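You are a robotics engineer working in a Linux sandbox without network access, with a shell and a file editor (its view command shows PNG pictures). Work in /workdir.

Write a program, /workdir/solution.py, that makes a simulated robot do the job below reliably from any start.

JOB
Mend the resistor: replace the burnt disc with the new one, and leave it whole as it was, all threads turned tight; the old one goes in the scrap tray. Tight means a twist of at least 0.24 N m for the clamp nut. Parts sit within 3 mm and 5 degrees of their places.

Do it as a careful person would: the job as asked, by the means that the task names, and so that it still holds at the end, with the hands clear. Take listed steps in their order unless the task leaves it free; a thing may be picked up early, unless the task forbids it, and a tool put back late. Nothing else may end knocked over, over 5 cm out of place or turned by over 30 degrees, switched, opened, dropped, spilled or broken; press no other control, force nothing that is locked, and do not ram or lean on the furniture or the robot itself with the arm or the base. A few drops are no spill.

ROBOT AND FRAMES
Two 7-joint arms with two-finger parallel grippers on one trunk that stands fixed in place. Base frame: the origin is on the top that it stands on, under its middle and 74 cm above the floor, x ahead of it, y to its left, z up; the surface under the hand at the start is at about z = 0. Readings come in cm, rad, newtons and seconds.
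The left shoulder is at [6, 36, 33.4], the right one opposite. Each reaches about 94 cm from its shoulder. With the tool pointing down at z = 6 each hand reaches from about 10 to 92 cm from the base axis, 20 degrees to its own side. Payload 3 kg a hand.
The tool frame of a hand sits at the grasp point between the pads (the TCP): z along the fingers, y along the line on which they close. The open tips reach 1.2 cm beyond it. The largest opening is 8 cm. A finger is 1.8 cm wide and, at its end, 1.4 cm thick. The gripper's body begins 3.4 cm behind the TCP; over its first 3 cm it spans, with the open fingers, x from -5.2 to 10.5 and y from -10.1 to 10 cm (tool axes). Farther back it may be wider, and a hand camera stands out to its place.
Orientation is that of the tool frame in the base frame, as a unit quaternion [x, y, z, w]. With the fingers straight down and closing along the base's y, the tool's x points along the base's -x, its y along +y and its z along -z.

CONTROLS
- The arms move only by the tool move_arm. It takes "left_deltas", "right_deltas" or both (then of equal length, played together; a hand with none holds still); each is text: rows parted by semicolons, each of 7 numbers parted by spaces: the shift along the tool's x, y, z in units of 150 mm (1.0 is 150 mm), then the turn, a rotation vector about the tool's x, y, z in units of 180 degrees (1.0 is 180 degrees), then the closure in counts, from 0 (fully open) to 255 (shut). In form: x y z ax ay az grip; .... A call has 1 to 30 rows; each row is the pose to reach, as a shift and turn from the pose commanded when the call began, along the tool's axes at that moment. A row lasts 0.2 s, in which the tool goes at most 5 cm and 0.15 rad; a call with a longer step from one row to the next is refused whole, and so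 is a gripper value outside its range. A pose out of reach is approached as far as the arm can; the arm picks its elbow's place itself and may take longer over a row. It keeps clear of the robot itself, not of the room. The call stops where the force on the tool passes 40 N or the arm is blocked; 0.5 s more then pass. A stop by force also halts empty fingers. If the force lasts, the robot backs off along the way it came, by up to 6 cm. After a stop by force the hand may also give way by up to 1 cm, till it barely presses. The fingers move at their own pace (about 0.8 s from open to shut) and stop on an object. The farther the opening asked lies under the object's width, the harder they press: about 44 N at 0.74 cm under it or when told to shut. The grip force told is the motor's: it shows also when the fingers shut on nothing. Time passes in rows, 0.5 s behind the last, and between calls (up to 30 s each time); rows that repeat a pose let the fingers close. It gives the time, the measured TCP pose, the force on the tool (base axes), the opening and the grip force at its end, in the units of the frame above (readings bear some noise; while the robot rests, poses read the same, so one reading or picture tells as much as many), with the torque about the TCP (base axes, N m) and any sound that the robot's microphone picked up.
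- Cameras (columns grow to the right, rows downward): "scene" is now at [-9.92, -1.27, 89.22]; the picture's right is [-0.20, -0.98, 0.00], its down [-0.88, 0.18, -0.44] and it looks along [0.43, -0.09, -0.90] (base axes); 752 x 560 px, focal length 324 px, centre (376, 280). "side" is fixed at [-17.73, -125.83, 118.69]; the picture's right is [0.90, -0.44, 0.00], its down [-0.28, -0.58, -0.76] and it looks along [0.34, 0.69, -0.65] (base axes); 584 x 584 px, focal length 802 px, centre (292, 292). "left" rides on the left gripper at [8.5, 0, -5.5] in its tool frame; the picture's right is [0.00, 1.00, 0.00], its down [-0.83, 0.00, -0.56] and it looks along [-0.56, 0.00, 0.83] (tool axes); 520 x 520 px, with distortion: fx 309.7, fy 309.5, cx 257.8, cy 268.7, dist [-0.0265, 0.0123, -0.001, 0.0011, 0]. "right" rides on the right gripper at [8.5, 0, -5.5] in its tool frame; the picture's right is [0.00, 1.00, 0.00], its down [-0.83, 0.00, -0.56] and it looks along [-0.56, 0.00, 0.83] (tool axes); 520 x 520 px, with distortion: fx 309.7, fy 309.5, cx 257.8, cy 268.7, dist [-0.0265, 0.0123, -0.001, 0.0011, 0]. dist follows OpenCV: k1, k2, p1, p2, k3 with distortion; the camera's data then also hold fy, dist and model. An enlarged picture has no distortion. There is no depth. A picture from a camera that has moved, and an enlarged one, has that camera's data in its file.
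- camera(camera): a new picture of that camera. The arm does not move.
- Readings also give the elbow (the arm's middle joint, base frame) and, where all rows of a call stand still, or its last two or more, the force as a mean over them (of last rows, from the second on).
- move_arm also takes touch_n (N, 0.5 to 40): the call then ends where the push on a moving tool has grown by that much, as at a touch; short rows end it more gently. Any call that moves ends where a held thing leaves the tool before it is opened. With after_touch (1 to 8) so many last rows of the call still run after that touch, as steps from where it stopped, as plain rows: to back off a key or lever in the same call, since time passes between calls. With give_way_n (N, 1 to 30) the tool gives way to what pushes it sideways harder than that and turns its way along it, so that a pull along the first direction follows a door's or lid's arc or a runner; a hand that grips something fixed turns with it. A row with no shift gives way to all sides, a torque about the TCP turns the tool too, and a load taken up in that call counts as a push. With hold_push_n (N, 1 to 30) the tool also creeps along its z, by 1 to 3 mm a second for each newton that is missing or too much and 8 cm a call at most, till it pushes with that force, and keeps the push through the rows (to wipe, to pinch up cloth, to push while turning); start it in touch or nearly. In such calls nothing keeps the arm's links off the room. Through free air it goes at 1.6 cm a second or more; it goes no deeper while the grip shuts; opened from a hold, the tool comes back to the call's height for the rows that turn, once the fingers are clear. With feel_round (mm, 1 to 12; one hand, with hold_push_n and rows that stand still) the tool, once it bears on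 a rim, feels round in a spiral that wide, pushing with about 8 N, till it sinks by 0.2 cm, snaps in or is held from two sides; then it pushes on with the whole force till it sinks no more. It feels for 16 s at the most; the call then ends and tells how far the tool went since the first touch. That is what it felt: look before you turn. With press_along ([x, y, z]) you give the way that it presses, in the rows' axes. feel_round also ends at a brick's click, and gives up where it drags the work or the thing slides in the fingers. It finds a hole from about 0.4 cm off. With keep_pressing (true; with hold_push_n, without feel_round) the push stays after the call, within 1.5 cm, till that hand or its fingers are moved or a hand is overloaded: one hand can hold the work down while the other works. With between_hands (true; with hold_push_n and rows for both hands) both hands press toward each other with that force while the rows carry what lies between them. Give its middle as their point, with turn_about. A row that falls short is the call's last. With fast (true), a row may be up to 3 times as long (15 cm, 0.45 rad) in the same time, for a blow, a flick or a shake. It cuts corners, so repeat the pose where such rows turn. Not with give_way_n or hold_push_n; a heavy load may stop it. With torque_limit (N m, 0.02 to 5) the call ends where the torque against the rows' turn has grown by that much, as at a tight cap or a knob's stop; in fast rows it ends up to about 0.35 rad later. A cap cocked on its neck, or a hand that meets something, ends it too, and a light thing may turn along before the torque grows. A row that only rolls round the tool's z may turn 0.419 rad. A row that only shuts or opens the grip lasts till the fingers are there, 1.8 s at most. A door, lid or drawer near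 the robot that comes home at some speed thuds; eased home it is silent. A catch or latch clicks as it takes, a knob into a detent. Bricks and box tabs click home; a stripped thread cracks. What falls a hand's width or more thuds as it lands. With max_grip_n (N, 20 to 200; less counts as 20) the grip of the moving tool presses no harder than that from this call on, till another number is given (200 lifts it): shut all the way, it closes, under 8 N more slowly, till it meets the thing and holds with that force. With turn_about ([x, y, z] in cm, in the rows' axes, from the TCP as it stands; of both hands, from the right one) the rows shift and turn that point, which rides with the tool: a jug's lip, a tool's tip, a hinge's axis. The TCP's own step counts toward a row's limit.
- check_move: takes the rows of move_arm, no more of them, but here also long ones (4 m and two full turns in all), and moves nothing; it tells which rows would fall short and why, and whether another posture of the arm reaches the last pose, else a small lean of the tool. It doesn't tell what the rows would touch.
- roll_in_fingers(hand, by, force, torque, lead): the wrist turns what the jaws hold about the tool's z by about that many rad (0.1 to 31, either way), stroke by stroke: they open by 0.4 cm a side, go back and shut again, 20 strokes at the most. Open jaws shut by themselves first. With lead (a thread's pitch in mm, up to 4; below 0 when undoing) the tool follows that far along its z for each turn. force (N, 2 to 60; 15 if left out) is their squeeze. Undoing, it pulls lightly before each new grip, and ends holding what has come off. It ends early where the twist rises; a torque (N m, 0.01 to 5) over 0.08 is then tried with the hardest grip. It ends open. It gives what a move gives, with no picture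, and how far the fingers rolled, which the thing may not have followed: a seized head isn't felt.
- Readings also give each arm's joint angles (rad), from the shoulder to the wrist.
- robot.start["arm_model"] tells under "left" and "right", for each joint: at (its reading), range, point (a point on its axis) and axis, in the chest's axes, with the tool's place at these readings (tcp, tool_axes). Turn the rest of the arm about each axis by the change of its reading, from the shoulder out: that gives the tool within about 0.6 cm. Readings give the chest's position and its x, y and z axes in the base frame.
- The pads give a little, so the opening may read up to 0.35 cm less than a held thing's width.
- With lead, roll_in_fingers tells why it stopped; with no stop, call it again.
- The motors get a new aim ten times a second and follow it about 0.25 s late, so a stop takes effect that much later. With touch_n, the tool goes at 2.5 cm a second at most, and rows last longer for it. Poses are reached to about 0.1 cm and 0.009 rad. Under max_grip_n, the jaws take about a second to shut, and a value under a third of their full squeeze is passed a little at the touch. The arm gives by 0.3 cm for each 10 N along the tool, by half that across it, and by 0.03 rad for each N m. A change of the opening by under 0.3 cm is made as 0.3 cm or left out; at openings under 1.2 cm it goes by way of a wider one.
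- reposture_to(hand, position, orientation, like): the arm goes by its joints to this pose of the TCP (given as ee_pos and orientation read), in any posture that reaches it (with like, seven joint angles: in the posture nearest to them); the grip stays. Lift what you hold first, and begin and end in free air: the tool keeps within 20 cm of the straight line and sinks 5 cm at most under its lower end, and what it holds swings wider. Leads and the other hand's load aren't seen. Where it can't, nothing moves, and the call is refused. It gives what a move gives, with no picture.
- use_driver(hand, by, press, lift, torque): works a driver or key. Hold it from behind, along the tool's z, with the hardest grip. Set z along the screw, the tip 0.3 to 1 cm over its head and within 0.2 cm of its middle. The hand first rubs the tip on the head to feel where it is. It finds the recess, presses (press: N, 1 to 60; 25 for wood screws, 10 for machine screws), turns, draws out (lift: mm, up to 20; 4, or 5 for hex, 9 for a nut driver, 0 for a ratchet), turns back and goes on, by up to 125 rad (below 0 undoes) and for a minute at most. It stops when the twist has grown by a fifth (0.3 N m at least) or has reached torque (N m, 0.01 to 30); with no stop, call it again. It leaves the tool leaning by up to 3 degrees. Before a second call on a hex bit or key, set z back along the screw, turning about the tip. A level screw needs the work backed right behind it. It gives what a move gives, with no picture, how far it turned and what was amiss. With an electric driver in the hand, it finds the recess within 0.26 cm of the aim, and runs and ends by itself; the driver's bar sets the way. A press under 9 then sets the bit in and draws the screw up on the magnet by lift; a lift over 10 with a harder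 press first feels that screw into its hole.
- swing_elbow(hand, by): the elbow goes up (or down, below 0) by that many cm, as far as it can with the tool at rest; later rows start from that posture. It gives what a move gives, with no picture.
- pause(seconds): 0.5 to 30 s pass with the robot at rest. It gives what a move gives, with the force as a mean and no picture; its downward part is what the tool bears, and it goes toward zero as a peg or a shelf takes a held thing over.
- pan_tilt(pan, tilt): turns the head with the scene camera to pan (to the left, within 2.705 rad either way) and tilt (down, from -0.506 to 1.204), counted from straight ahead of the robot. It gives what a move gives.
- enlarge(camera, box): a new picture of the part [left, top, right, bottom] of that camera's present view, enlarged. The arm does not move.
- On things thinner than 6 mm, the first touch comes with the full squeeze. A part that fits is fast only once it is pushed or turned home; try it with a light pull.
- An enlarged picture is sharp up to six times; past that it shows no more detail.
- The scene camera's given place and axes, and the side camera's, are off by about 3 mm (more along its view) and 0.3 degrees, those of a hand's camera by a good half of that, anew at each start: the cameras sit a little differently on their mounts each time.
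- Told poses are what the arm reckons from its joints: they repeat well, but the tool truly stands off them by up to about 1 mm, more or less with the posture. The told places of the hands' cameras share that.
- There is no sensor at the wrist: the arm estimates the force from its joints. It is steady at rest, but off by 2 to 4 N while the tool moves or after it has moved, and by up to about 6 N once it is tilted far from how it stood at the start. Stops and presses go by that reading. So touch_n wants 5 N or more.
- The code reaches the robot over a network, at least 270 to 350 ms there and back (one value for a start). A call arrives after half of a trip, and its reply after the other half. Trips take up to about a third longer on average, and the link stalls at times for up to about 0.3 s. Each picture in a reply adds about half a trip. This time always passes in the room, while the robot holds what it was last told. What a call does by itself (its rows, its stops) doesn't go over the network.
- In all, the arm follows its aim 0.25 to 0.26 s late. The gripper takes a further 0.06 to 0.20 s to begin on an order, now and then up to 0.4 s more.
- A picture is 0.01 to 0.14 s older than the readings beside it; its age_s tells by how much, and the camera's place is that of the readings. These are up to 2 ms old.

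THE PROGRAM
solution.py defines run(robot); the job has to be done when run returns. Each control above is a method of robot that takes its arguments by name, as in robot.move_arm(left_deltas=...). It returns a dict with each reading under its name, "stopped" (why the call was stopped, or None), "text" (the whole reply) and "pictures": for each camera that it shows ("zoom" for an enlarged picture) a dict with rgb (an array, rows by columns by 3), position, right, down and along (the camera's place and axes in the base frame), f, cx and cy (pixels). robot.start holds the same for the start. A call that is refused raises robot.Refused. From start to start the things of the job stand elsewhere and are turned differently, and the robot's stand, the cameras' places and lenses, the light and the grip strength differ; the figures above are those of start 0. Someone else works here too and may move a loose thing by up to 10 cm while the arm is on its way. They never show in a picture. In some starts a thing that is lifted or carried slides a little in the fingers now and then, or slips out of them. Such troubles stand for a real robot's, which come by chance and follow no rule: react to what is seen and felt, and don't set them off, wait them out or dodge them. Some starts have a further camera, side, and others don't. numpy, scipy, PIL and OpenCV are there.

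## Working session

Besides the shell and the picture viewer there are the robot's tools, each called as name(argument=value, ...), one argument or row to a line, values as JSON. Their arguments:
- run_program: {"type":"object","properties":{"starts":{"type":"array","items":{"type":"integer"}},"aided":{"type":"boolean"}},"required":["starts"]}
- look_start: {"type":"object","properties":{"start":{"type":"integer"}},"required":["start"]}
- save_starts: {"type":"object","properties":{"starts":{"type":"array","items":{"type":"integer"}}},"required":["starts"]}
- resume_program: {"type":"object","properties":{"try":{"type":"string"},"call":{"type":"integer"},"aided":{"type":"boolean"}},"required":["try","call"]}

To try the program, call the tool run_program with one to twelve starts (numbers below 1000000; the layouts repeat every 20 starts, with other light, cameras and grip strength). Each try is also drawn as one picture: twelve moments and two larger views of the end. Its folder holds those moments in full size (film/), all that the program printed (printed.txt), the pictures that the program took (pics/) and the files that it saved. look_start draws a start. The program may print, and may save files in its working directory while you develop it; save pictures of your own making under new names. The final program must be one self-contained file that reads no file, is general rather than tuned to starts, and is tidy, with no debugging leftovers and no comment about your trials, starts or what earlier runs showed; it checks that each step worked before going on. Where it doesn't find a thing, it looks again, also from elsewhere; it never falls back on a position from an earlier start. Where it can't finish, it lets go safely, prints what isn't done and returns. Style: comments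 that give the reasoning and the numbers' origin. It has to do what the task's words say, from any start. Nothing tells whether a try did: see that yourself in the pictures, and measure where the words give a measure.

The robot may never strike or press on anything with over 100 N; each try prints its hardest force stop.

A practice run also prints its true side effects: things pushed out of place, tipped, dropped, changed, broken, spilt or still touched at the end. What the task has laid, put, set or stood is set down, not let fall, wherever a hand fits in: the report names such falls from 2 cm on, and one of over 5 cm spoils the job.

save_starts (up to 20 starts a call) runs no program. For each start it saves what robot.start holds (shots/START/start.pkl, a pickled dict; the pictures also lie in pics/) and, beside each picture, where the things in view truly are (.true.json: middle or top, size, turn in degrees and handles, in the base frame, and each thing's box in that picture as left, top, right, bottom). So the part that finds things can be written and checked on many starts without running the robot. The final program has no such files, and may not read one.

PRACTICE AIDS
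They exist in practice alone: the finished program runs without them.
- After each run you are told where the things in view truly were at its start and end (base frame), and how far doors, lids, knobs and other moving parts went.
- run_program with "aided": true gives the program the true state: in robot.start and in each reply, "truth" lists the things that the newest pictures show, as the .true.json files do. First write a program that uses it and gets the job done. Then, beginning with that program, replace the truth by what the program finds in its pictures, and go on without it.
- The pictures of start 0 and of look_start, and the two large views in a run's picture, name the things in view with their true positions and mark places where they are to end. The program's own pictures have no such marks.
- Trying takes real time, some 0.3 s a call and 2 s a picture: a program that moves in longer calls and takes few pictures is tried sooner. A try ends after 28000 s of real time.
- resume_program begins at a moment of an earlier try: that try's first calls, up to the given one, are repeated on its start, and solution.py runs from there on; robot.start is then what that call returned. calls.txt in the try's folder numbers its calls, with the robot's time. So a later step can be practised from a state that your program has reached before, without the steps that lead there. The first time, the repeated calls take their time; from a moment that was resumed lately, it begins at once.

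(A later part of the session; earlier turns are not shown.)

```bash
cd /workdir && cat src/e_job.py
```

```text
# ----------------------------------------------------------------------------------------------
# The job
# ----------------------------------------------------------------------------------------------

HOME = np.array([36.0, 54.0, 44.0])   # of the left hand (the right opposite): off the head's view
MIDDLE = np.array([35.0, 0.0, 0.0])   # of the mat
PALM = 3.4          # from the TCP back to the gripper's body
LEAN = 37.0         # low on the rod the palm would hit its tip; leaning, it passes 5 mm behind it
TRAY_LEAN = 30.0    # steeper, so that the hand's ridge stays 1 cm over the tray's rim
FLOOR = 0.4         # of the tray and of the dish
HOVER = 7.0         # from this far over its goal the hand takes its last look
PLAY = 1.4          # the open fingers stand this much wider than the part
SLIDE = 1.6         # how far a part can slide down the fingers before it drops out
NEAR_ROBOT = 16.0   # nothing is set down at a smaller x: the arms' columns stand there
FOLDED = 37.0       # nearer than this to its shoulder, the arm's elbow is close to its stop
STRETCHED = 82.0    # farther than this from its shoulder, even the leaning hand does not get
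PUSHED = 10.0       # how far somebody may move a loose thing
STACK_FIT = 0.5     # lower than GOOD_FIT: the rings have play, which costs a true fit many edges
TRIES = 8           # of each step

TIGHT = 0.24        # N m, as the job asks
TWIST_DOUBT = 0.1   # N m: how well the twist can be measured
NUT_PLAY = 0.9      # the fingers open by this much between two strokes
THREAD = 6 * PITCH  # the nut's way from where the thread takes to where it meets the plate
STROKE = 288.0      # degrees: what the wrist can turn, with 20 to spare at either end
FIRST_TURN = 160.0  # degrees: enough for the thread to hold the nut
BY_FEEL = 110.0     # degrees: more than the count of the turns can be out by
PUSH = 15.0         # N down on the nut: the loose foot then stands 0.7 N m instead of 0.45
LIGHT_PUSH = 10.0   # N: keeps the foot from rocking while the nut runs free


@dataclass(eq=False)
class Part:
    name: str
    kind: Kind
    where: str = "rod"           # or "mat" (the dish counts as that), "hand", "tray" or "lost"
    base: np.ndarray = None      # middle of its underside where it lies on the mat, or was lost
    raised: float = 0.0          # the nut, over its seat on the rod
    lean: float = 0.0            # of the hand that holds it level
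    bad_yaws: tuple = ()         # from where the hand failed to get it or to see it

    @property
    def width(self):
        return 2 * self.kind.radius

    def hold(self, lean):
        """The TCP's place from its underside. A leaning finger's corner hangs 1.5 cm under it."""
        return UP * (max(self.kind.height - 0.3, 1.65) if lean else self.kind.hold)

    def lean_at(self, seat):
        """The lean that the hand needs to hold it at this height on the rod."""
        return 0.0 if seat + self.kind.hold + PALM > ROD_TOP + 0.5 else LEAN


class Job:
    def __init__(self, robot):
        self.robot = robot
        self.arm, self.idle_arm = Arm(robot, "right"), Arm(robot, "left")
        self.head = View(robot.start["pictures"]["scene"])
        self.stack = [Part(name, kind) for name, kind in (      # the order that the leaflet shows
            ("lowest disc", DISC), ("lower fin", FIN), ("middle disc", DISC), ("upper fin", FIN),
            ("top disc", DISC), ("pressure plate", PLATE), ("clamp nut", NUT))]
        self.nut, self.new_disc = self.stack[-1], Part("new disc", DISC, "mat")
        self.parts = self.stack + [self.new_disc]
        self.rod = self.foot = self.tray = self.dish = self.leaflet = None
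        self.bad_spots = []      # on the mat, where a part could not be set down or taken as wanted

    def mend(self):
        self.persist(self.get_ready)
        self.persist(self.calibrate)
        taken_off = []
        while not self.persist(self.burnt_is_on_top):
            taken_off.append(self.stack[-1])
            self.persist(self.bring, self.stack[-1], "mat")
        self.persist(self.bring, self.stack[-1], "tray")
        for part in [self.new_disc] + taken_off[::-1]:
            self.persist(self.bring, part, "rod")
        self.persist(self.tighten)
        self.go_home()

    def get_ready(self):
        self.idle_arm.travel(Pose(HOME, 0.0))
        self.survey()

    def persist(self, step, *arguments):
        """Do a step. After a setback, see anew where everything stands, and go on from there."""
        for tried in range(TRIES):
            try:
                if tried:
                    self.free_the_hand()
                    self.survey()
                return step(*arguments)
            except Setback as setback:
                print(f"Setback: {setback}.")
        raise Trouble(f"a step failed {TRIES} times")

    def bring(self, part, goal):
        """Get a part to the mat, the tray or the rod, stage by stage from wherever it is."""
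        for _ in range(TRIES):
            if part.where == goal:
                return
            if part.where == "lost":
                self.search(part)
            elif part.where == "rod":
                self.lift_off(part)
            elif part.where == "mat":
                self.pick_up(part, part.lean_at(self.top) if goal == "rod" else LEAN)
            else:
                {"mat": self.park, "tray": self.scrap, "rod": self.mount}[goal](part)
        raise Setback(f"the {part.name} does not get to the {goal}")

    @property
    def held(self):
        return next((part for part in self.parts if part.where == "hand"), None)

    def free_the_hand(self):
        """Keep a part that is safely in the hand; else open, so as not to drag the resistor."""
        if part := self.held:
            point = self.arm.point
            at_rod = np.linalg.norm(flat(point) - self.rod) < 1.5 and point[2] < ROD_TOP + 1.3
            if at_rod or not self.arm.held_width:
                part.where, part.base = "lost", flat(point)
        if not self.held:
            self.arm.open(max(self.arm.opening, 2 * FIN.radius + PLAY))

    def go_home(self):
        """Take the hand out of the head's view, and the arm out of any awkward posture."""
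        home = Pose(HOME * [1, -1, 1], 0.0, self.held.lean if self.held else 0.0)
        if self.arm.can_follow(self.arm.way_to(home)):
            self.arm.travel(home)
        else:
            self.arm.get_up()
        if self.arm.point[2] > TRAVEL - 2:
            self.arm.reposture(home)

    # ---- Knowing where things are ----

    def overviews(self, near, radius):
        """Pictures of this part of the mat: from the head, then from the hand in three places."""
        self.go_home()
        reply = self.robot.enlarge(camera="scene", box=self.head.box_round(near, radius))
        yield View(reply["pictures"]["zoom"], gain=self.head.gain)
        for y in (-25.0, 0.0, 22.0):
            self.arm.travel(Pose(np.array([38.0, y, 40.0]), 0.0, LEAN))      # the camera looks down
            yield self.arm.look(near, radius)

    def survey(self):
        """Find the resistor, the tray, the dish and the leaflet."""
        wanted = {"resistor": box_marks(FOOT, "dark"), "tray": box_marks(TRAY, "red"),
                  "dish": box_marks(DISH, "white"), "leaflet": leaflet_marks()}
        found = {}
        for view in self.overviews(MIDDLE, 48.0):
            for name in list(wanted):
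                *place, score = match_marks(view, wanted[name], MIDDLE, 55.0)
                if score > 0.35:
                    found[name] = place
                    del wanted[name]
            if not wanted:
                break
        else:
            raise Trouble(f"the {' and the '.join(wanted)} could not be found")
        self.foot = Solid(*found["resistor"], FOOT)
        self.tray = Solid(*found["tray"], TRAY, hollow=True)
        self.dish = Solid(*found["dish"], DISH, hollow=True)
        self.leaflet = leaflet_solids(*found["leaflet"])
        self.arm.hurdles = self.leaflet[-1:]
        # What the hand camera has measured is kept, unless it is off by more than a survey can be.
        if self.rod is None or np.linalg.norm(self.rod - self.foot.centre) > 1.8:
            self.rod = self.foot.centre
        if self.new_disc.base is None:
            self.new_disc.base = self.dish.centre + FLOOR * UP

    def floor_under(self, point):
        if self.foot.level_gap(point) < 0:
            return FOOT[2]
        return FLOOR if min(self.dish.level_gap(point), self.tray.level_gap(point)) < 0 else 0.0

    def solids(self, but=None, stack=True):
        """All that the hand could knock against, except what it is after."""
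        posts = [post(part.base, part.kind.radius, part.kind.height) for part in self.parts
                 if part.where == "mat" and part is not but]
        if stack:
            posts.append(post(self.rod, 3.5, 17.5))
        return [self.foot, self.tray, self.dish, *self.leaflet, *posts]

    @property
    def top(self):
        """The height at which the next part will lie on the rod."""
        return SEAT + sum(part.kind.height for part in self.stack)

    def fit_stack(self, height_doubt=0.05):
        """Look at the stack: where it stands, if it is as it ought to be now; and the picture."""
        drums, rings, z = list(ROD), [], SEAT
        for part in self.stack:
            z += part.raised
            drums += [(r, z + low, z + high) for r, low, high in part.kind.drums]
            rings += [(r, z + height) for r, height in part.kind.rings]
            z += part.kind.height
        view = self.arm.look(self.rod + UP * (z - 1), 5.0)
        fit = fit_near(view, (drums, rings), self.rod, 2.0, height_doubt)[0]
        if fit.share < STACK_FIT:
            raise Setback("the stack is not where or as it should be")
        return fit.base, view

    def measure_rod(self):
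        """Measure where the rod stands now: its foot is loose, and slides under small forces."""
        base, view = self.fit_stack()
        # The rings have 0.5 mm of play, so the stud's own tip tells best where the rod is.
        tip = refine(view, (ROD, STUD_TIP), flat(base), UP, 0.01)
        trusted = tip.share > GOOD_FIT and np.linalg.norm(flat(tip.base - base)) < 0.1
        self.rod = flat(tip.base if trusted and self.nut.where != "rod" else base)
        return view

    def calibrate(self):
        """See the stack from opposite sides: the camera's error cancels in the mean of the two."""
        seen = []
        for turn in (90, 180, 0):
            self.arm.travel(Pose(self.rod + UP * TRAVEL, self.stroke_yaw + turn))
            seen.append((self.fit_stack(height_doubt=0.3)[0], self.arm.axes))
            self.rod = flat(seen[-1][0])
        self.rod = flat(seen[1][0] + seen[2][0]) / 2
        errors = np.array([(base - self.rod) @ axes for base, axes in seen])
        if np.ptp(errors[:, :2], axis=0).max() > 0.2:
            raise Setback("the resistor moved while it was measured")
        self.arm.camera_error = errors.mean(axis=0)

    def locate(self, part):
        """See from close by where the part lies, near its noted place."""
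        near = flat(part.base) + UP * self.floor_under(part.base)
        view = self.arm.look(near + UP * part.kind.height / 2, part.kind.radius + 2.5)
        bases = fits_of(view, part.kind, near, 2.4, height_doubt=0.3)
        if not bases:
            part.where = "lost"
            raise Setback(f"the {part.name} is not where it was")
        part.base = bases[0] if abs(bases[0][2] - near[2]) > 0.25 else flat(bases[0]) + near[2] * UP
        on_red = view.share_of("red", part.base + circle(part.kind.radius + 0.6)) > 0.4
        part.where = "tray" if part.kind is BURNT and on_red else "mat"

    def search(self, part):
        """Find a part that slipped away or was moved: on the rod, near its last place, anywhere."""
        others = [other.base for other in self.parts if other.where in ("mat", "tray")]
        for near, reach in ((flat(part.base), 13.0), (MIDDLE, 45.0)):
            if np.linalg.norm(near - self.rod) < reach and self.fell_on_rod(part):
                return
            for view in self.overviews(near, reach + 3):
                for base in fits_of(view, part.kind, near, reach, height_doubt=0.3):
                    taken = any(np.linalg.norm(flat(base - other)) < 2.0 for other in others)
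                    if on_mat(base, part.kind.radius) and not taken:
                        part.where, part.base = "mat", base
                        return
        raise Setback(f"the {part.name} could not be found")

    def shows_on_rod(self, kind, height):
        """Look whether a part of this kind lies at this height on the rod."""
        seat = self.rod + UP * height
        bases = fits_of(self.arm.look(seat, 5.0), kind, seat, 1.0, height_doubt=0.3)
        return bool(bases) and abs(bases[0][2] - height) < 0.4

    def fell_on_rod(self, part):
        """Look whether the part lies in its place on the rod, and note it if so."""
        raised = THREAD if part is self.nut else 0.0
        pose = self.pose_at_rod(part, self.top)
        self.arm.travel(pose.at_height(TRAVEL))
        if self.shows_on_rod(part.kind, self.top + raised):
            part.where, part.raised = "rod", raised
            self.stack.append(part)
        else:
            part.bad_yaws += (pose.yaw,)      # the next look is from another side
        return part.where == "rod"

    # ---- Choosing poses ----

    def lookout(self, pose, place):
        """Where the hand stops to look before it goes down; drawn back, to see past a held part."""
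        above = pose.above(HOVER) if place == "mat" else pose.at_height(TRAVEL)
        back = (7.0 if pose.lean else 2.0) if self.held else 0.0
        return above.at(above.point + back * heading(pose.yaw))

    def visit(self, pose, place):
        """The way to a pose by its lookout, and straight up again."""
        lookout, above = self.lookout(pose, place), pose.above(HOVER)
        down = [lookout.toward(above, 0.5), above, above.toward(pose, 0.5), pose]
        up = [pose.toward(pose.at_height(TRAVEL + 3), k / 6) for k in range(1, 7)]
        return self.arm.way_to(lookout) + down + up

    def grips(self, part, base, lean, ahead=0.0):
        """Poses from all sides that hold the part at this place, or that far toward the hand."""
        return [Pose(base + part.hold(lean) + ahead * heading(yaw), yaw, lean)
                for yaw in self.stroke_yaw + np.arange(-15, 315, 15)]

    def best_of(self, poses, part, place, roomy=False):
        """The pose with most room for hand and joints; None if the hand can't get in and out."""
        ways = [self.visit(pose, place) for pose in poses]
        yaws = np.array([pose.yaw for pose in poses])
        angles, solids = self.arm.reading("joint angles"), self.solids(part, stack=place != "rod")
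        gap, leeway = self.arm.linkage.rehearse(angles, ways, part.width + PLAY, solids)
        # Room beyond 1 cm and 0.5 rad is worth nothing more; then the shortest turn decides.
< truncated lines 300-342 >
...ps it, and a picture."""
        part = self.stack[-1]
        pose = self.pose_at_rod(part, self.top - part.kind.height + part.raised)
        pose = Pose(pose.point, pose.yaw if yaw is None else yaw, pose.lean)
        self.arm.opening = part.width + PLAY
        self.arm.travel(pose.at_height(TRAVEL))
        view = self.measure_rod()
        return pose.at(self.rod + UP * pose.point[2]), view

    def burnt_is_on_top(self):
        if not self.stack:
            raise Trouble("no disc is burnt")
        part = self.stack[-1]
        if part.kind is DISC:
            _, view = self.hover_over_top()
            face = face_of(DISC, self.rod + UP * (self.top - DISC.height))
            if view.share_of("black", face) > 0.5:
                part.name, part.kind = "burnt disc", BURNT
        return part.kind is BURNT

    def close_on(self, part, pose):
        """Come straight down round a part, by feel, and grip it."""
        self.arm.move(pose.at_height(self.arm.point[2]))
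        self.arm.feel_to(pose, TOUCH)
        if self.arm.point[2] - pose.point[2] > 0.3 or not self.arm.grip(part.width):
            part.bad_yaws += (pose.yaw,)
            raise Setback(f"the fingers did not get round the {part.name}")
        part.lean, part.bad_yaws = pose.lean, ()

    def lift_off(self, part):
        """Take the top part off the rod."""
        if part is self.nut:
            self.undo()
        else:
            # A fin overhangs the disc under it, so the pads can take in all of its rim.
            pose, _ = self.hover_over_top()
            self.close_on(part, pose.above(-0.4 if part.kind is FIN else 0.0))
        self.stack.pop()
        part.where = "hand"
        # Slowly and by feel, so that a ring that jams does not lift the resistor with it.
        clear = self.arm.pose.at_height(ROD_TOP + 0.5 + part.hold(part.lean)[2])
        if not self.arm.feel_to(clear, TOUCH + 2):
            raise Setback(f"the {part.name} sticks on the rod")

    def pick_up(self, part, wanted_lean):
        """Take a part from where it lies, with this lean if there is room for it. Look first."""
        for lean in (wanted_lean, LEAN - wanted_lean, LEAN / 2):
            if pose := self.best_of(self.grips(part, part.base, lean), part, "mat"):
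                break
            self.bad_spots.append(part.base)
        else:
            part.where = "lost"
            raise Setback(f"the hand cannot get at the {part.name}")
        self.arm.opening = part.width + PLAY
        self.arm.travel(self.lookout(pose, "mat"))
        self.locate(part)
        if part.where == "mat":
            self.close_on(part, pose.at(part.base + part.hold(pose.lean)))
            part.where = "hand"

    # ---- Putting ----

    def set_down(self, part, pose):
        """Lower the part till it touches, let go, and see that it lies there.

        One that has slid down the fingers touches early, and is best let go of at once.
        """
        self.arm.move(pose.above(HOVER), pose.above(3.5))
        self.arm.move(pose.above(0.8), touch_n=TOUCH)
        self.arm.move(pose.above(-0.8), step=0.2, touch_n=TOUCH)
        if self.arm.point[2] - pose.point[2] > SLIDE:
            raise Setback(f"something is in the way of the {part.name}")
        self.arm.open(part.width + PLAY)
        part.where, part.base = "lost", flat(pose.point)
        self.arm.move(pose.above(HOVER))
        self.locate(part)

    def park(self, part, next_lean=None):
        """Set the held part on the mat, to be taken up with that lean or else the present one."""
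        pose = self.free_spot(part, part.lean if next_lean is None else next_lean)
        spot, reach = flat(pose.point), part.kind.radius + 1.5
        self.bad_spots.append(spot)      # until it has proved good
        self.arm.travel(self.lookout(pose, "mat"))
        if self.arm.look(spot, reach + 1).share_of("mat", spot + grid(reach, 0.5)) < 0.85:
            raise Setback(f"something lies where the {part.name} was to go")
        self.set_down(part, pose)
        self.bad_spots.pop()

    def scrap(self, part):
        """Lay the burnt disc in the tray. That is so near the shoulder that the hand must lean."""
        if part.lean != LEAN:
            return self.park(part, LEAN)
        # Tipped by the steeper hand, the disc's edge hangs 3 mm lower. Near the tray's wall the
        # hand's ridge comes down outside the rim, so there the hand may keep its lean.
        middle = self.tray.centre + FLOOR * UP
        steep = [pose for ahead in (-1.5, 0.0, 1.5)
                 for pose in self.grips(part, middle + 0.3 * UP, TRAY_LEAN, ahead)]
        pose = self.best_of(steep + self.grips(part, middle, LEAN, ahead=2.7), part, "tray")
        if pose is None:
            raise Setback("the hand cannot get at the tray")
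        self.arm.travel(self.lookout(pose, "tray"))
        view = self.arm.look(self.tray.centre, 14.0)
        centre, yaw, score = match_marks(view, box_marks(TRAY, "red"), self.tray.centre, 4.0)
        shift = centre - self.tray.centre
        if score < 0.5 or np.linalg.norm(shift) > 2.5:
            raise Setback("the tray is not where it was")
        self.tray.centre, self.tray.yaw = centre, yaw
        self.set_down(part, pose.at(pose.point + shift))

    def measure_grip(self, part):
        """The held part's underside in the tool frame and the lean that makes it level.

        None if it has slid so far in the fingers that it had better be gripped anew.
        """
        pose, axes = self.arm.pose, self.arm.axes
        base = pose.point - part.hold(part.lean)
        view = self.arm.look(base + UP * part.kind.height / 2, part.kind.radius + 1.3)
        level = fit_near(view, part.kind.shape, base, 0.6, height_doubt=0.3)[0]
        tipped = refine(view, part.kind.shape, level.base, UP, 0.3, hinge=axes[:, 1])
        fit = tipped if tipped.share > level.share + 0.05 else level
        tilt = np.degrees(np.arcsin(fit.axis @ heading(pose.yaw)))
        if fit.share < GOOD_FIT or abs(tilt) > 4 or np.linalg.norm(fit.base - base) > 0.7:
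            return None
        return (fit.base - pose.point) @ axes, pose.lean - tilt

    def slide_on(self, goal, seat):
        """Lower the held part down the rod; True once it is felt to lie at the height of its seat.

        On the way it may catch on two ledges, the stud's tip and the sleeve's rim. It may also have
        slid a little in the fingers, so a stop that is nearer the seat than a ledge is the seat.
        """
        slack = min([0.8] + [(ledge - seat) / 2 for _, _, ledge in ROD if ledge > seat])
        for _ in range(4):
            if (self.arm.move(goal.above(-0.05), touch_n=TOUCH + 2)
                    and self.arm.move(goal.above(-0.8), step=0.2, touch_n=TOUCH)):
                return False      # nothing bears it
            if self.arm.point[2] - goal.point[2] < slack:
                return True
            self.arm.feel_for_hole()
            felt = flat(self.arm.point - goal.point)
            goal, self.rod = goal.at(goal.point + felt), self.rod + felt
        return False

    def mount(self, part):
        """Put the held part on the rod. One camera measures both, so its errors cancel."""
        if part.lean != part.lean_at(self.top):
            return self.park(part, part.lean_at(self.top))
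        pose = self.pose_at_rod(part, self.top)
        self.arm.travel(self.lookout(pose, "rod"))
        self.measure_rod()
        grip = self.measure_grip(part)
        if grip is None:
            return self.park(part)

        def with_underside_at(height, turn=0.0):
            level = Pose(self.rod, pose.yaw + turn, grip[1])
            return level.at(self.rod + UP * height - level.axes @ grip[0])

        self.arm.move(with_underside_at(ROD_TOP + 2.5))
        self.arm.move(with_underside_at(ROD_TOP + 0.4))      # a short move ends more exactly
        seat = self.top + (THREAD if part is self.nut else 0.0)
        seated = self.slide_on(with_underside_at(seat), seat)
        if seated and part is self.nut:
            seated = self.start_thread(with_underside_at)
        if not seated:
            self.arm.move(self.arm.pose.at_height(TRAVEL), touch_n=2 * TOUCH)
            raise Setback(f"the {part.name} did not go on the rod")
        self.arm.open(part.width + PLAY)
        self.stack.append(part)
        part.where = "rod"
        if part is not self.nut:
            self.check_top()

    def check_top(self):
        """Rise, and see that the part last put on lies on the stack."""
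        self.arm.move(self.arm.pose.at_height(TRAVEL))
        try:
            self.measure_rod()
        except Setback:
            part = self.stack.pop()
            part.where, part.base = "lost", self.rod
            raise

    # ---- The nut ----

    @property
    def stroke_yaw(self):
        """Where an undoing stroke begins, so that it lies midway in the wrist's range."""
        return self.arm.bearing(self.rod) - 106

    def round_nut(self, yaw):
        """Open the fingers, turn them back to this yaw, and centre them on the nut anew.

        Gripped 2 mm off the middle, the resistor would wobble and its foot walk round.
        """
        self.arm.opening, self.arm.held_width = self.nut.width + NUT_PLAY, 0.0
        self.arm.roll(yaw - self.arm.pose.yaw)
        with suppress(Setback):      # without a good fit, the last one has to do
            self.measure_rod()
        underside = self.top - NUT.height + self.nut.raised
        self.arm.move(Pose(self.rod + UP * (underside + NUT.hold), yaw))

    def grip_nut(self):
        if not self.arm.grip(self.nut.width):
            raise Setback("the fingers did not find the nut")

    def holds_fast(self):
        """Try the nut with a light pull; the resistor weighs more than that."""
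        return not self.arm.move(self.arm.pose.above(0.6), step=0.1, touch_n=TOUCH + 1)

    def undo(self):
        """Unscrew the nut stroke by stroke, and end holding it."""
        nut = self.nut
        self.close_on(nut, self.hover_over_top(self.stroke_yaw)[0])
        for _ in range(12):
            if not nut.raised:
                self.arm.press(PUSH)
                self.arm.roll(60.0, step=0.2)
            self.arm.press(LIGHT_PUSH)
            self.arm.roll(self.stroke_yaw + STROKE - self.arm.pose.yaw)
            self.arm.relax()
            nut.raised = min(nut.raised + PITCH * STROKE / 360, THREAD)
            if nut.raised == THREAD and not self.holds_fast():
                return
            self.round_nut(self.stroke_yaw)
            self.grip_nut()
        raise Setback("the nut does not come off")

    def start_thread(self, with_underside_at):
        """Give the nut on the stud a first turn; True if the thread then holds it."""
        taking = self.top + THREAD
        # About the rod's axis, not the hand's: the nut may sit a little off the middle.
        turns = np.linspace(0, -FIRST_TURN, CALL_ROWS)[1:]
        self.arm.move(*[with_underside_at(taking, turn) for turn in turns], hold_push_n=5)
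        self.nut.raised = THREAD - PITCH * FIRST_TURN / 360
        return self.holds_fast()

    def stroke(self, degrees, slow, **limit):
        """Grip the nut, screw it in while pressing down, and let go.

        Gives the twist that the nut stood at the end, or None if the limit ended the stroke.
        The reading errs by up to 0.35 N m with the wrist's angle, so the open hand's is taken off.
        """
        start = self.arm.pose.yaw
        if start - degrees < self.stroke_yaw:
            start = self.stroke_yaw + STROKE
        self.round_nut(start)
        self.grip_nut()
        self.arm.press(PUSH if slow else LIGHT_PUSH)
        free = self.arm.roll(-degrees, step=0.1 if slow else ROW_ROLL, **limit)
        self.nut.raised = max(self.nut.raised - PITCH * (start - self.arm.pose.yaw) / 360, 0.0)
        loaded = self.arm.reading("ft_torque")[2]
        self.arm.relax()      # or the hand would sink when the fingers open
        self.arm.open(self.nut.width + NUT_PLAY)
        return loaded - self.arm.reading("ft_torque")[2] if free else None

    def comes_tight(self):
        """Turn on in steps of 12 degrees, each worth 0.13 N m; False if the nut still runs free.

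        A reading is noisy, and drops where the pads slip over a corner of the knob. So the nut
        counts as tight once the readings' excess over the asked twist adds up to three doubts.
        """
        twists = np.empty(0)
        for _ in range(8):
            twists = np.append(twists, self.stroke(12.0, slow=True))
            if np.maximum(twists - TIGHT, 0).sum() > 3 * TWIST_DOUBT:
                return True
            if twists.mean() < TWIST_DOUBT:
                break
        return False

    def tighten(self):
        """Quick strokes bring the nut near the plate, slow ones onto it, short ones tighten it."""
        nut = self.nut
        may_bear = self.arm.point[2] > TRAVEL - 1      # the hand comes back after a setback
        if may_bear:
            self.close_on(nut, self.hover_over_top()[0])
        for _ in range(24):
            if may_bear and self.comes_tight():
                break
            left = 360 * nut.raised / PITCH - BY_FEEL
            slow = left < 60
            # The limits lie under the twist that turns the foot; quick strokes read less steadily.
            degrees, limit = (140.0, 0.35) if slow else (min(STROKE, left), 0.5)
            twist = self.stroke(degrees, slow, torque_limit=limit)
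            may_bear = twist is None or twist > TWIST_DOUBT
        else:
            raise Setback("the nut did not come tight")
        nut.raised = 0.0
        self.arm.move(self.arm.pose.at_height(TRAVEL))
        if not self.shows_on_rod(NUT, self.top - NUT.height):
            raise Setback("the nut is not down on the plate")

    # ---- Giving up ----

    def let_go(self):
        """Set down what is in the hand, where that can be done, and take the hand away."""
        try:
            self.free_the_hand()
            if self.held:
                self.park(self.held)
            self.go_home()
        except (Setback, Trouble, self.robot.Refused) as why:
            print(f"The hand could not be cleared: {why}.")

    def left_to_do(self):
        undone = [f"the {part.name} is not on the rod" for part in self.parts
                  if part.kind is not BURNT and part.where != "rod"]
        if not any(part.where == "tray" for part in self.parts):
            undone.append("the burnt disc is not in the tray")
        return "; ".join(undone + ["the nut is not known to be tight"])


def run(robot):
    job = Job(robot)
    try:
        job.mend()
        print("The resistor is mended, and the burnt disc is in the scrap tray.")
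    except (Setback, Trouble, robot.Refused) as why:
        job.let_go()
        print(f"Stopped: {why}. Not done: {job.left_to_do()}.")
```

```bash
cd /workdir && sed -n 292,346p src/e_job.py
```

```text
    def best_of(self, poses, part, place, roomy=False):
        """The pose with most room for hand and joints; None if the hand can't get in and out."""
        ways = [self.visit(pose, place) for pose in poses]
        yaws = np.array([pose.yaw for pose in poses])
        angles, solids = self.arm.reading("joint angles"), self.solids(part, stack=place != "rod")
        gap, leeway = self.arm.linkage.rehearse(angles, ways, part.width + PLAY, solids)
        # Room beyond 1 cm and 0.5 rad is worth nothing more; then the shortest turn decides.
        merit = np.minimum(gap, 1) + np.sqrt(np.clip(leeway, 0, 0.5)) - (leeway < 0.01)
        merit -= np.abs(yaws - self.arm.pose.yaw) / 1000
        merit -= 0.4 * sum(np.abs(yaws - bad) < 20 for bad in part.bad_yaws)
        free = (gap > 0.8) & (leeway > 0.3) if roomy else gap > 0
        for best in np.argsort(-merit):
            if free[best] and self.arm.can_follow(ways[best]):
                return poses[best]
        return None

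    def pose_at_rod(self, part, seat):
        if part is self.nut:
            return Pose(self.rod + UP * seat + part.hold(0.0), self.stroke_yaw + STROKE)
        pose = self.best_of(self.grips(part, self.rod + UP * seat, part.lean_at(seat)), part, "rod")
        if pose is None:
            raise Setback("the hand cannot get at the rod")
        return pose

    def free_spot(self, part, next_lean):
        """A pose that sets the held part on bare mat, where it can be taken up with that lean."""
        spots = self.rod + grid(30.0, 3.0)
        shunned = self.solids() + [post(spot, 0.0, 0.0) for spot in self.bad_spots]
        room = np.min([solid.level_gap(spots) for solid in shunned], axis=0)
        spots = spots[(room > part.kind.radius + 3.5) & (spots[:, 0] > NEAR_ROBOT)]
        # Best near the resistor, but where the hand still gets at it after somebody has pushed it
        # aside. For that it has to be 17 cm from the other arm's column and 7 cm from the leaflet.
        own, other = (np.linalg.norm(spots - flat(arm.shoulder), axis=1)
                      for arm in (self.arm, self.idle_arm))
        lacks = [FOLDED - own, own + PUSHED - STRETCHED,
                 17 + PUSHED - other, 7 + PUSHED - self.leaflet[0].level_gap(spots)]
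        cramped = np.maximum(lacks, 0).sum(axis=0)
        spots = spots[np.argsort(np.linalg.norm(spots - self.rod, axis=1) + 4 * cramped)]
        for roomy in (True, False):
            for spot in spots[:80]:
                pose = self.best_of(self.grips(part, spot, part.lean), part, "mat", roomy)
                anew = self.grips(part, spot, next_lean)
                if pose and (next_lean == part.lean or self.best_of(anew, part, "mat", roomy)):
                    return pose
        raise Setback(f"there is no room for the {part.name}")

    # ---- Taking ----

    def hover_over_top(self, yaw=None):
        """Bring the open hand over the top part; gives the pose that grips it, and a picture."""
        part = self.stack[-1]
        pose = self.pose_at_rod(part, self.top - part.kind.height + part.raised)
        pose = Pose(pose.point, pose.yaw if yaw is None else yaw, pose.lean)
        self.arm.opening = part.width + PLAY
```

```bash
cd /workdir && cat src/b_vision.py
```

```text
# ----------------------------------------------------------------------------------------------
# Seeing
# ----------------------------------------------------------------------------------------------

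GOOD_FIT = 0.7     # a true outline has an edge nearly all along it, a chance one on about half


class View:
    """An enlarged picture (these have no distortion) with its camera."""

    def __init__(self, picture, shift=0.0, gain=1.0):
        # The mat tells the light's strength and tint; where little of it shows, the old gain holds.
        rgb = np.asarray(picture["rgb"], float)
        greenish = (rgb[..., 1] > 1.15 * rgb[..., 0]) & (rgb[..., 1] > 1.05 * rgb[..., 2])
        self.gain = MAT_COLOUR / np.median(rgb[greenish], 0) if greenish.mean() > 0.15 else gain
        self.rgb = (rgb * self.gain).astype(np.float32)
        self.eye = np.asarray(picture["position"], float) + shift
        self.axes = np.array([picture["right"], picture["down"], picture["along"]], float)
        self.f = picture["f"]
        self.centre = np.array([picture["cx"], picture["cy"]]) - 0.5
        self.size = np.array(self.rgb.shape[1::-1])
        self._blurred = {}

    def pixels(self, points):
        local = (points - self.eye) @ self.axes.T
        return self.centre + self.f * local[..., :2] / np.maximum(local[..., 2:], 0.1)

    def scale(self, point):
        """Pixels per cm at this point."""
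        return self.f / max((point - self.eye) @ self.axes[2], 1.0)

    def shows(self, pixels):
        return np.all((pixels >= 2) & (pixels <= self.size - 3), axis=-1)

    def box_round(self, point, radius):
        """The part of this picture to enlarge; beyond six times there is no more detail."""
        half = self.size * np.clip(radius * self.scale(point) / self.size[1], 1 / 12, 1 / 2)
        middle = np.clip(self.pixels(point), half, self.size - half)
        return np.rint(np.r_[middle - half, middle + half]).astype(int).tolist()

    def read(self, image, pixels):
        column, row = np.moveaxis(np.clip(np.rint(pixels), 0, self.size - 1).astype(int), -1, 0)
        return image[row, column]

    def share_of(self, colour, points):
        return has_colour(self.read(self.rgb, self.pixels(points)), colour).mean()

    def tones(self, blur):
        """The blurred logarithm of the colours: its steps are the same in dim and bright light."""
        blur = round(max(blur, 1.0) * 2) / 2
        if blur not in self._blurred:
            self._blurred[blur] = cv2.GaussianBlur(np.log(self.rgb + 15), (0, 0), blur)
        return self._blurred[blur], blur


def has_colour(rgb, name):
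    """Colour classes by channel ratios, which shadows leave nearly unchanged.

    In plain light a sound face is about 110 bright and a burnt one 50: "black" parts the two.
    "grey" and "dark" are wider, for pictures whose exposure is not known.
    """
    r, g, b = np.moveaxis(np.asarray(rgb, float) + 4, -1, 0)
    top, low = np.maximum(np.maximum(r, g), b), np.minimum(np.minimum(r, g), b)
    mat = (g > 1.22 * r) & (g > 1.02 * b)
    return {"mat": mat,
            "red": r > 2.0 * g,
            "brass": (r > 1.6 * b) & (g > 1.35 * b) & (r < 2.0 * g) & ~mat,
            "grey": (top < 1.45 * low) & (top > 55) & ~mat,
            "white": (top < 1.4 * low) & (low > 120),
            "dark": (top < 92) & ~mat,
            "black": (top < 78) & ~mat}[name]


def frame_about(axis):
    """A rotation matrix whose third column is this axis."""
    first = unit(np.cross(np.eye(3)[np.argmin(np.abs(axis))], axis))
    return np.stack([first, np.cross(axis, first), axis], axis=1)


def in_sight(points, eye, drums):
    """Which points no drum hides from the eye; all in the drums' own frame."""
    ray = eye - points
    rise = np.where(np.abs(ray[:, 2]) < 1e-6, 1e-6, ray[:, 2])
    nearest = -np.sum(points[:, :2] * ray[:, :2], 1) / (np.sum(ray[:, :2] ** 2, 1) + 1e-9)
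    seen = np.ones(len(points), bool)
    for radius, low, high in drums:
        # The drum is shrunk by 0.2 mm, so that it does not hide the points on its own skin.
        ends = np.sort([(low + 0.02 - points[:, 2]) / rise, (high - 0.02 - points[:, 2]) / rise], 0)
        first, last = np.maximum(ends[0], 0), np.minimum(ends[1], 1)
        closest = points[:, :2] + np.clip(nearest, first, last)[:, None] * ray[:, :2]
        seen &= (first >= last) | (np.hypot(*closest.T) > radius - 0.02)
    return seen


def outline(shape, base, axis, eye, spacing=0.15):
    """Points and tangents along those edges of a round body that the eye can see."""
    drums, rings = shape
    frame = frame_about(axis)
    eye = (eye - base) @ frame
    points, tangents = [], []
    for radius, z in rings:
        a = np.linspace(0, 2 * np.pi, int(2 * np.pi * max(radius, 0.9) / spacing), endpoint=False)
        points.append(np.stack([radius * np.cos(a), radius * np.sin(a), np.full_like(a, z)], 1))
        tangents.append(np.stack([-np.sin(a), np.cos(a), np.zeros_like(a)], 1))
    away, bearing = np.hypot(eye[0], eye[1]), np.arctan2(eye[1], eye[0])
    steepness = away / np.linalg.norm(eye - UP * rings[-1][1])
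    for radius, low, high in drums:
        if away > radius + 1 and radius > 1:
            z = np.arange(low + 0.2, high - 0.15, spacing / steepness)
            for a in bearing + np.array([-1, 1]) * np.arccos(radius / away):
                points.append(np.outer(z, UP) + radius * np.array([np.cos(a), np.sin(a), 0]))
                tangents.append(np.tile(UP, (len(z), 1)))
    points, tangents = np.vstack(points), np.vstack(tangents)
    seen = in_sight(points, eye, drums)
    return base + points[seen] @ frame.T, tangents[seen] @ frame.T


def across_edge(view, points, tangents):
    along = unit(view.pixels(points + 0.01 * tangents) - view.pixels(points) + 1e-9)
    return np.stack([-along[:, 1], along[:, 0]], axis=1)


def edge_scores(view, shape, base, axis, offsets, step):
    """For each offset of the body, how well the picture's edges run along its outline (0 to 1)."""
    points, tangents = outline(shape, base, axis, view.eye, spacing=0.3)
    tones, blur = view.tones(0.6 * step * view.scale(points.mean(0)))
    pixels = view.pixels(points + offsets[:, None])

    def step_along(direction):
        ahead, behind = (view.read(tones, pixels + s * blur * direction) for s in (1, -1))
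        return np.linalg.norm(ahead - behind, axis=-1)

    # Busy print has steps in all directions; a true edge has none along itself.
    normal = across_edge(view, points, tangents)
    contrast = np.maximum(step_along(normal) - step_along(normal[:, ::-1] * [1, -1]), 0)
    shown = view.shows(pixels)
    count = np.maximum(shown.sum(1), len(points) / 2)
    return np.sum(shown * contrast / (contrast + 0.15), 1) / count


def nearest_edges(view, pixels, normal, window):
    """How many pixels along each normal the likeliest edge lies, and whether there is one."""
    tones, blur = view.tones(window / 6)
    ticks = np.arange(-int(window) - 2, int(window) + 3)
    line = (pixels[:, None] + ticks[:, None] * normal[:, None]).astype(np.float32)
    profile = cv2.remap(tones, line, None, cv2.INTER_LINEAR, borderMode=cv2.BORDER_REPLICATE)
    slope = np.linalg.norm(np.gradient(profile, axis=1), axis=-1) * (blur + 1)
    before, here, after = slope[:, :-2], slope[:, 1:-1], slope[:, 2:]
    merit = (here >= before) * (here > after) * (here > 0.04) * here / (here + 0.1)
    merit = merit * np.exp(-(ticks[1:-1] / window) ** 2)
    pick = np.arange(len(pixels)), merit.argmax(1)
    bend = before[pick] - 2 * here[pick] + after[pick] - 1e-9
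    return ticks[1:-1][pick[1]] + 0.5 * (before[pick] - after[pick]) / bend, merit[pick] > 0


@dataclass
class Fit:
    base: np.ndarray      # middle of the underside
    axis: np.ndarray
    share: float          # of the outline that has an edge on it


def refine(view, shape, base, axis, height_doubt, hinge=None):
    """Draw the outline onto the picture's edges: robust least squares in a narrowing window.

    The body may shift freely in the level plane, by about height_doubt upward, and, where a hinge
    direction is given, tip about that.
    """
    start, tipped, top = base, 0.0, shape[1][-1][1]
    for window_cm in (0.25, 0.18, 0.12, 0.09, 0.06, 0.05, 0.04):
        points, tangents = outline(shape, base, axis, view.eye)
        shown = view.shows(view.pixels(points))
        if shown.sum() < 40:
            return Fit(base, axis, 0.0)
        points, tangents = points[shown], tangents[shown]
        pivot, pixels = base + top * axis, view.pixels(points)
        scale = view.scale(pivot)
        window = max(window_cm * scale, 2.0)
        normal = across_edge(view, points, tangents)
        miss, found = nearest_edges(view, pixels, normal, window)
        motions = [*np.eye(3), np.zeros(3) if hinge is None else np.cross(hinge, points - pivot)]
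        rates = np.stack([np.sum((view.pixels(points + 0.01 * m) - pixels) * normal, 1) / 0.01
                          for m in motions], axis=1)
        # Neighbouring edge points err together, so each counts as if it were 1 mm uncertain.
        prior = (0.1 * scale / np.array([5.0, 5.0, height_doubt, 0.15])) ** 2
        so_far, change = np.r_[base - start, tipped], np.zeros(4)
        for _ in range(4):
            weight = found / (1 + (3 * (miss - rates @ change) / window) ** 2) ** 2
            change = np.linalg.solve((rates.T * weight) @ rates + np.diag(prior),
                                     (rates.T * weight) @ miss - prior * so_far)
        if hinge is not None:
            axis, tipped = Rotation.from_rotvec(hinge * change[3]).apply(axis), tipped + change[3]
        base = pivot + change[:3] - top * axis
    on_edge = found & (np.abs(miss - rates @ change) < max(0.04 * scale, 1.0))
    return Fit(base, axis, on_edge.mean())


def fit_near(view, shape, base, reach, height_doubt=0.1, axis=UP):
    """The best fits of a body within reach of this place, the likeliest first."""
    step = 0.3
    tiles = grid(max(reach - 2, 0), 5.0)      # the outline changes little within one tile
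    offsets = grid(min(reach, 2.4), step)
    peaks = []
    for tile in base + tiles:
        if view.shows(view.pixels(tile + axis * shape[1][-1][1])):
            scores = edge_scores(view, shape, tile, axis, offsets, step)
            for _ in range(2):
                best = offsets[scores.argmax()]
                peaks.append((scores.max(), tile + best))
                scores = scores * (np.linalg.norm(offsets - best, axis=1) > 1.5 * step)
    peaks.sort(key=lambda peak: -peak[0])
    places = [base] + [place for _, place in peaks[:3 + int(reach / 2)]]
    fits = [refine(view, shape, place, axis, height_doubt) for place in places]
    if height_doubt > 0.1:
        # Nearer or farther along the line of sight, the outline can catch on the wrong edges.
        best = max(fits, key=lambda fit: fit.share).base
        sight = unit(best + axis * shape[1][-1][1] - view.eye)
        fits += [refine(view, shape, best + sight * by, axis, height_doubt)
                 for by in (-0.6, -0.3, 0.3, 0.6)]
    return sorted(fits, key=lambda fit: -fit.share)


def face_of(kind, base):
    """Points on the upper face of a part."""
    return base + UP * kind.height + circle(0.7 * kind.radius)


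def fits_of(view, kind, near, reach, height_doubt):
    """Where parts of this kind lie within reach of this place, the likeliest first."""
    return [fit.base for fit in fit_near(view, kind.shape, near, reach, height_doubt)
            if fit.share > GOOD_FIT and view.share_of(kind.colour, face_of(kind, fit.base)) > 0.5]


def rectangle(depth, width, z):
    """Points round a level rectangle."""
    ticks = np.linspace(-0.5, 0.5, 6)
    border = [(a, b) for a in ticks for b in ticks if max(abs(a), abs(b)) == 0.5]
    return np.array([(a * depth, b * width, z) for a, b in border])


def box_marks(size, colour):
    """Its colour just inside a box's outline, and mat just outside."""
    depth, width, height = size
    inside = [rectangle(depth - inset, width - inset, height / 2) for inset in (1.4, 4.0)]
    return (np.vstack(inside), colour), (rectangle(depth + 2, width + 2, height / 2), "mat")


def leaflet_marks():
    """Paper on the leaning sheet, and mat before its foot and beside its lower half."""
    depth, width, height = LEAFLET

    def on_sheet(ups, acrosses):
        return [((u - 0.5) * depth, a * width, u * height) for u in ups for a in acrosses]

    across = np.linspace(-0.48, 0.48, 9)
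    before = [(-depth / 2 - 1.0, a * width, 0) for a in across]
    return ((np.array(on_sheet((0.03, 0.25, 0.5, 0.95), across)), "white"),
            (np.array(before + on_sheet((0.05, 0.15, 0.25, 0.35), (-0.525, 0.525))), "mat"))


def match_marks(view, marks, near, reach):
    """Where on the mat and how turned the marks best meet their colours, and how well (0 to 1)."""
    layers = [cv2.GaussianBlur(has_colour(view.rgb, name).astype(np.float32), (0, 0),
                               0.4 * view.scale(near)) for _, name in marks]
    yaw, turn = 0.0, 90.0
    for step, turn_step in ((1.5, 10.0), (0.5, 3.0), (0.2, 1.0)):
        places, yaws = near + grid(reach, step), yaw + np.arange(-turn, turn + 0.1, turn_step)
        places = places[on_mat(places, FOOT[1] / 2)]
        scores = np.ones((len(yaws), len(places)))
        for score, angle in zip(scores, yaws):
            for (points, _), layer in zip(marks, layers):
                pixels = view.pixels(places[:, None] + points @ turned(angle).T)
                score *= np.mean(view.read(layer, pixels) * view.shows(pixels), axis=1)
        row, column = np.unravel_index(scores.argmax(), scores.shape)
        near, yaw, reach, turn = places[column], yaws[row], 1.5 * step, turn_step
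    return near, yaw, scores.max()
```

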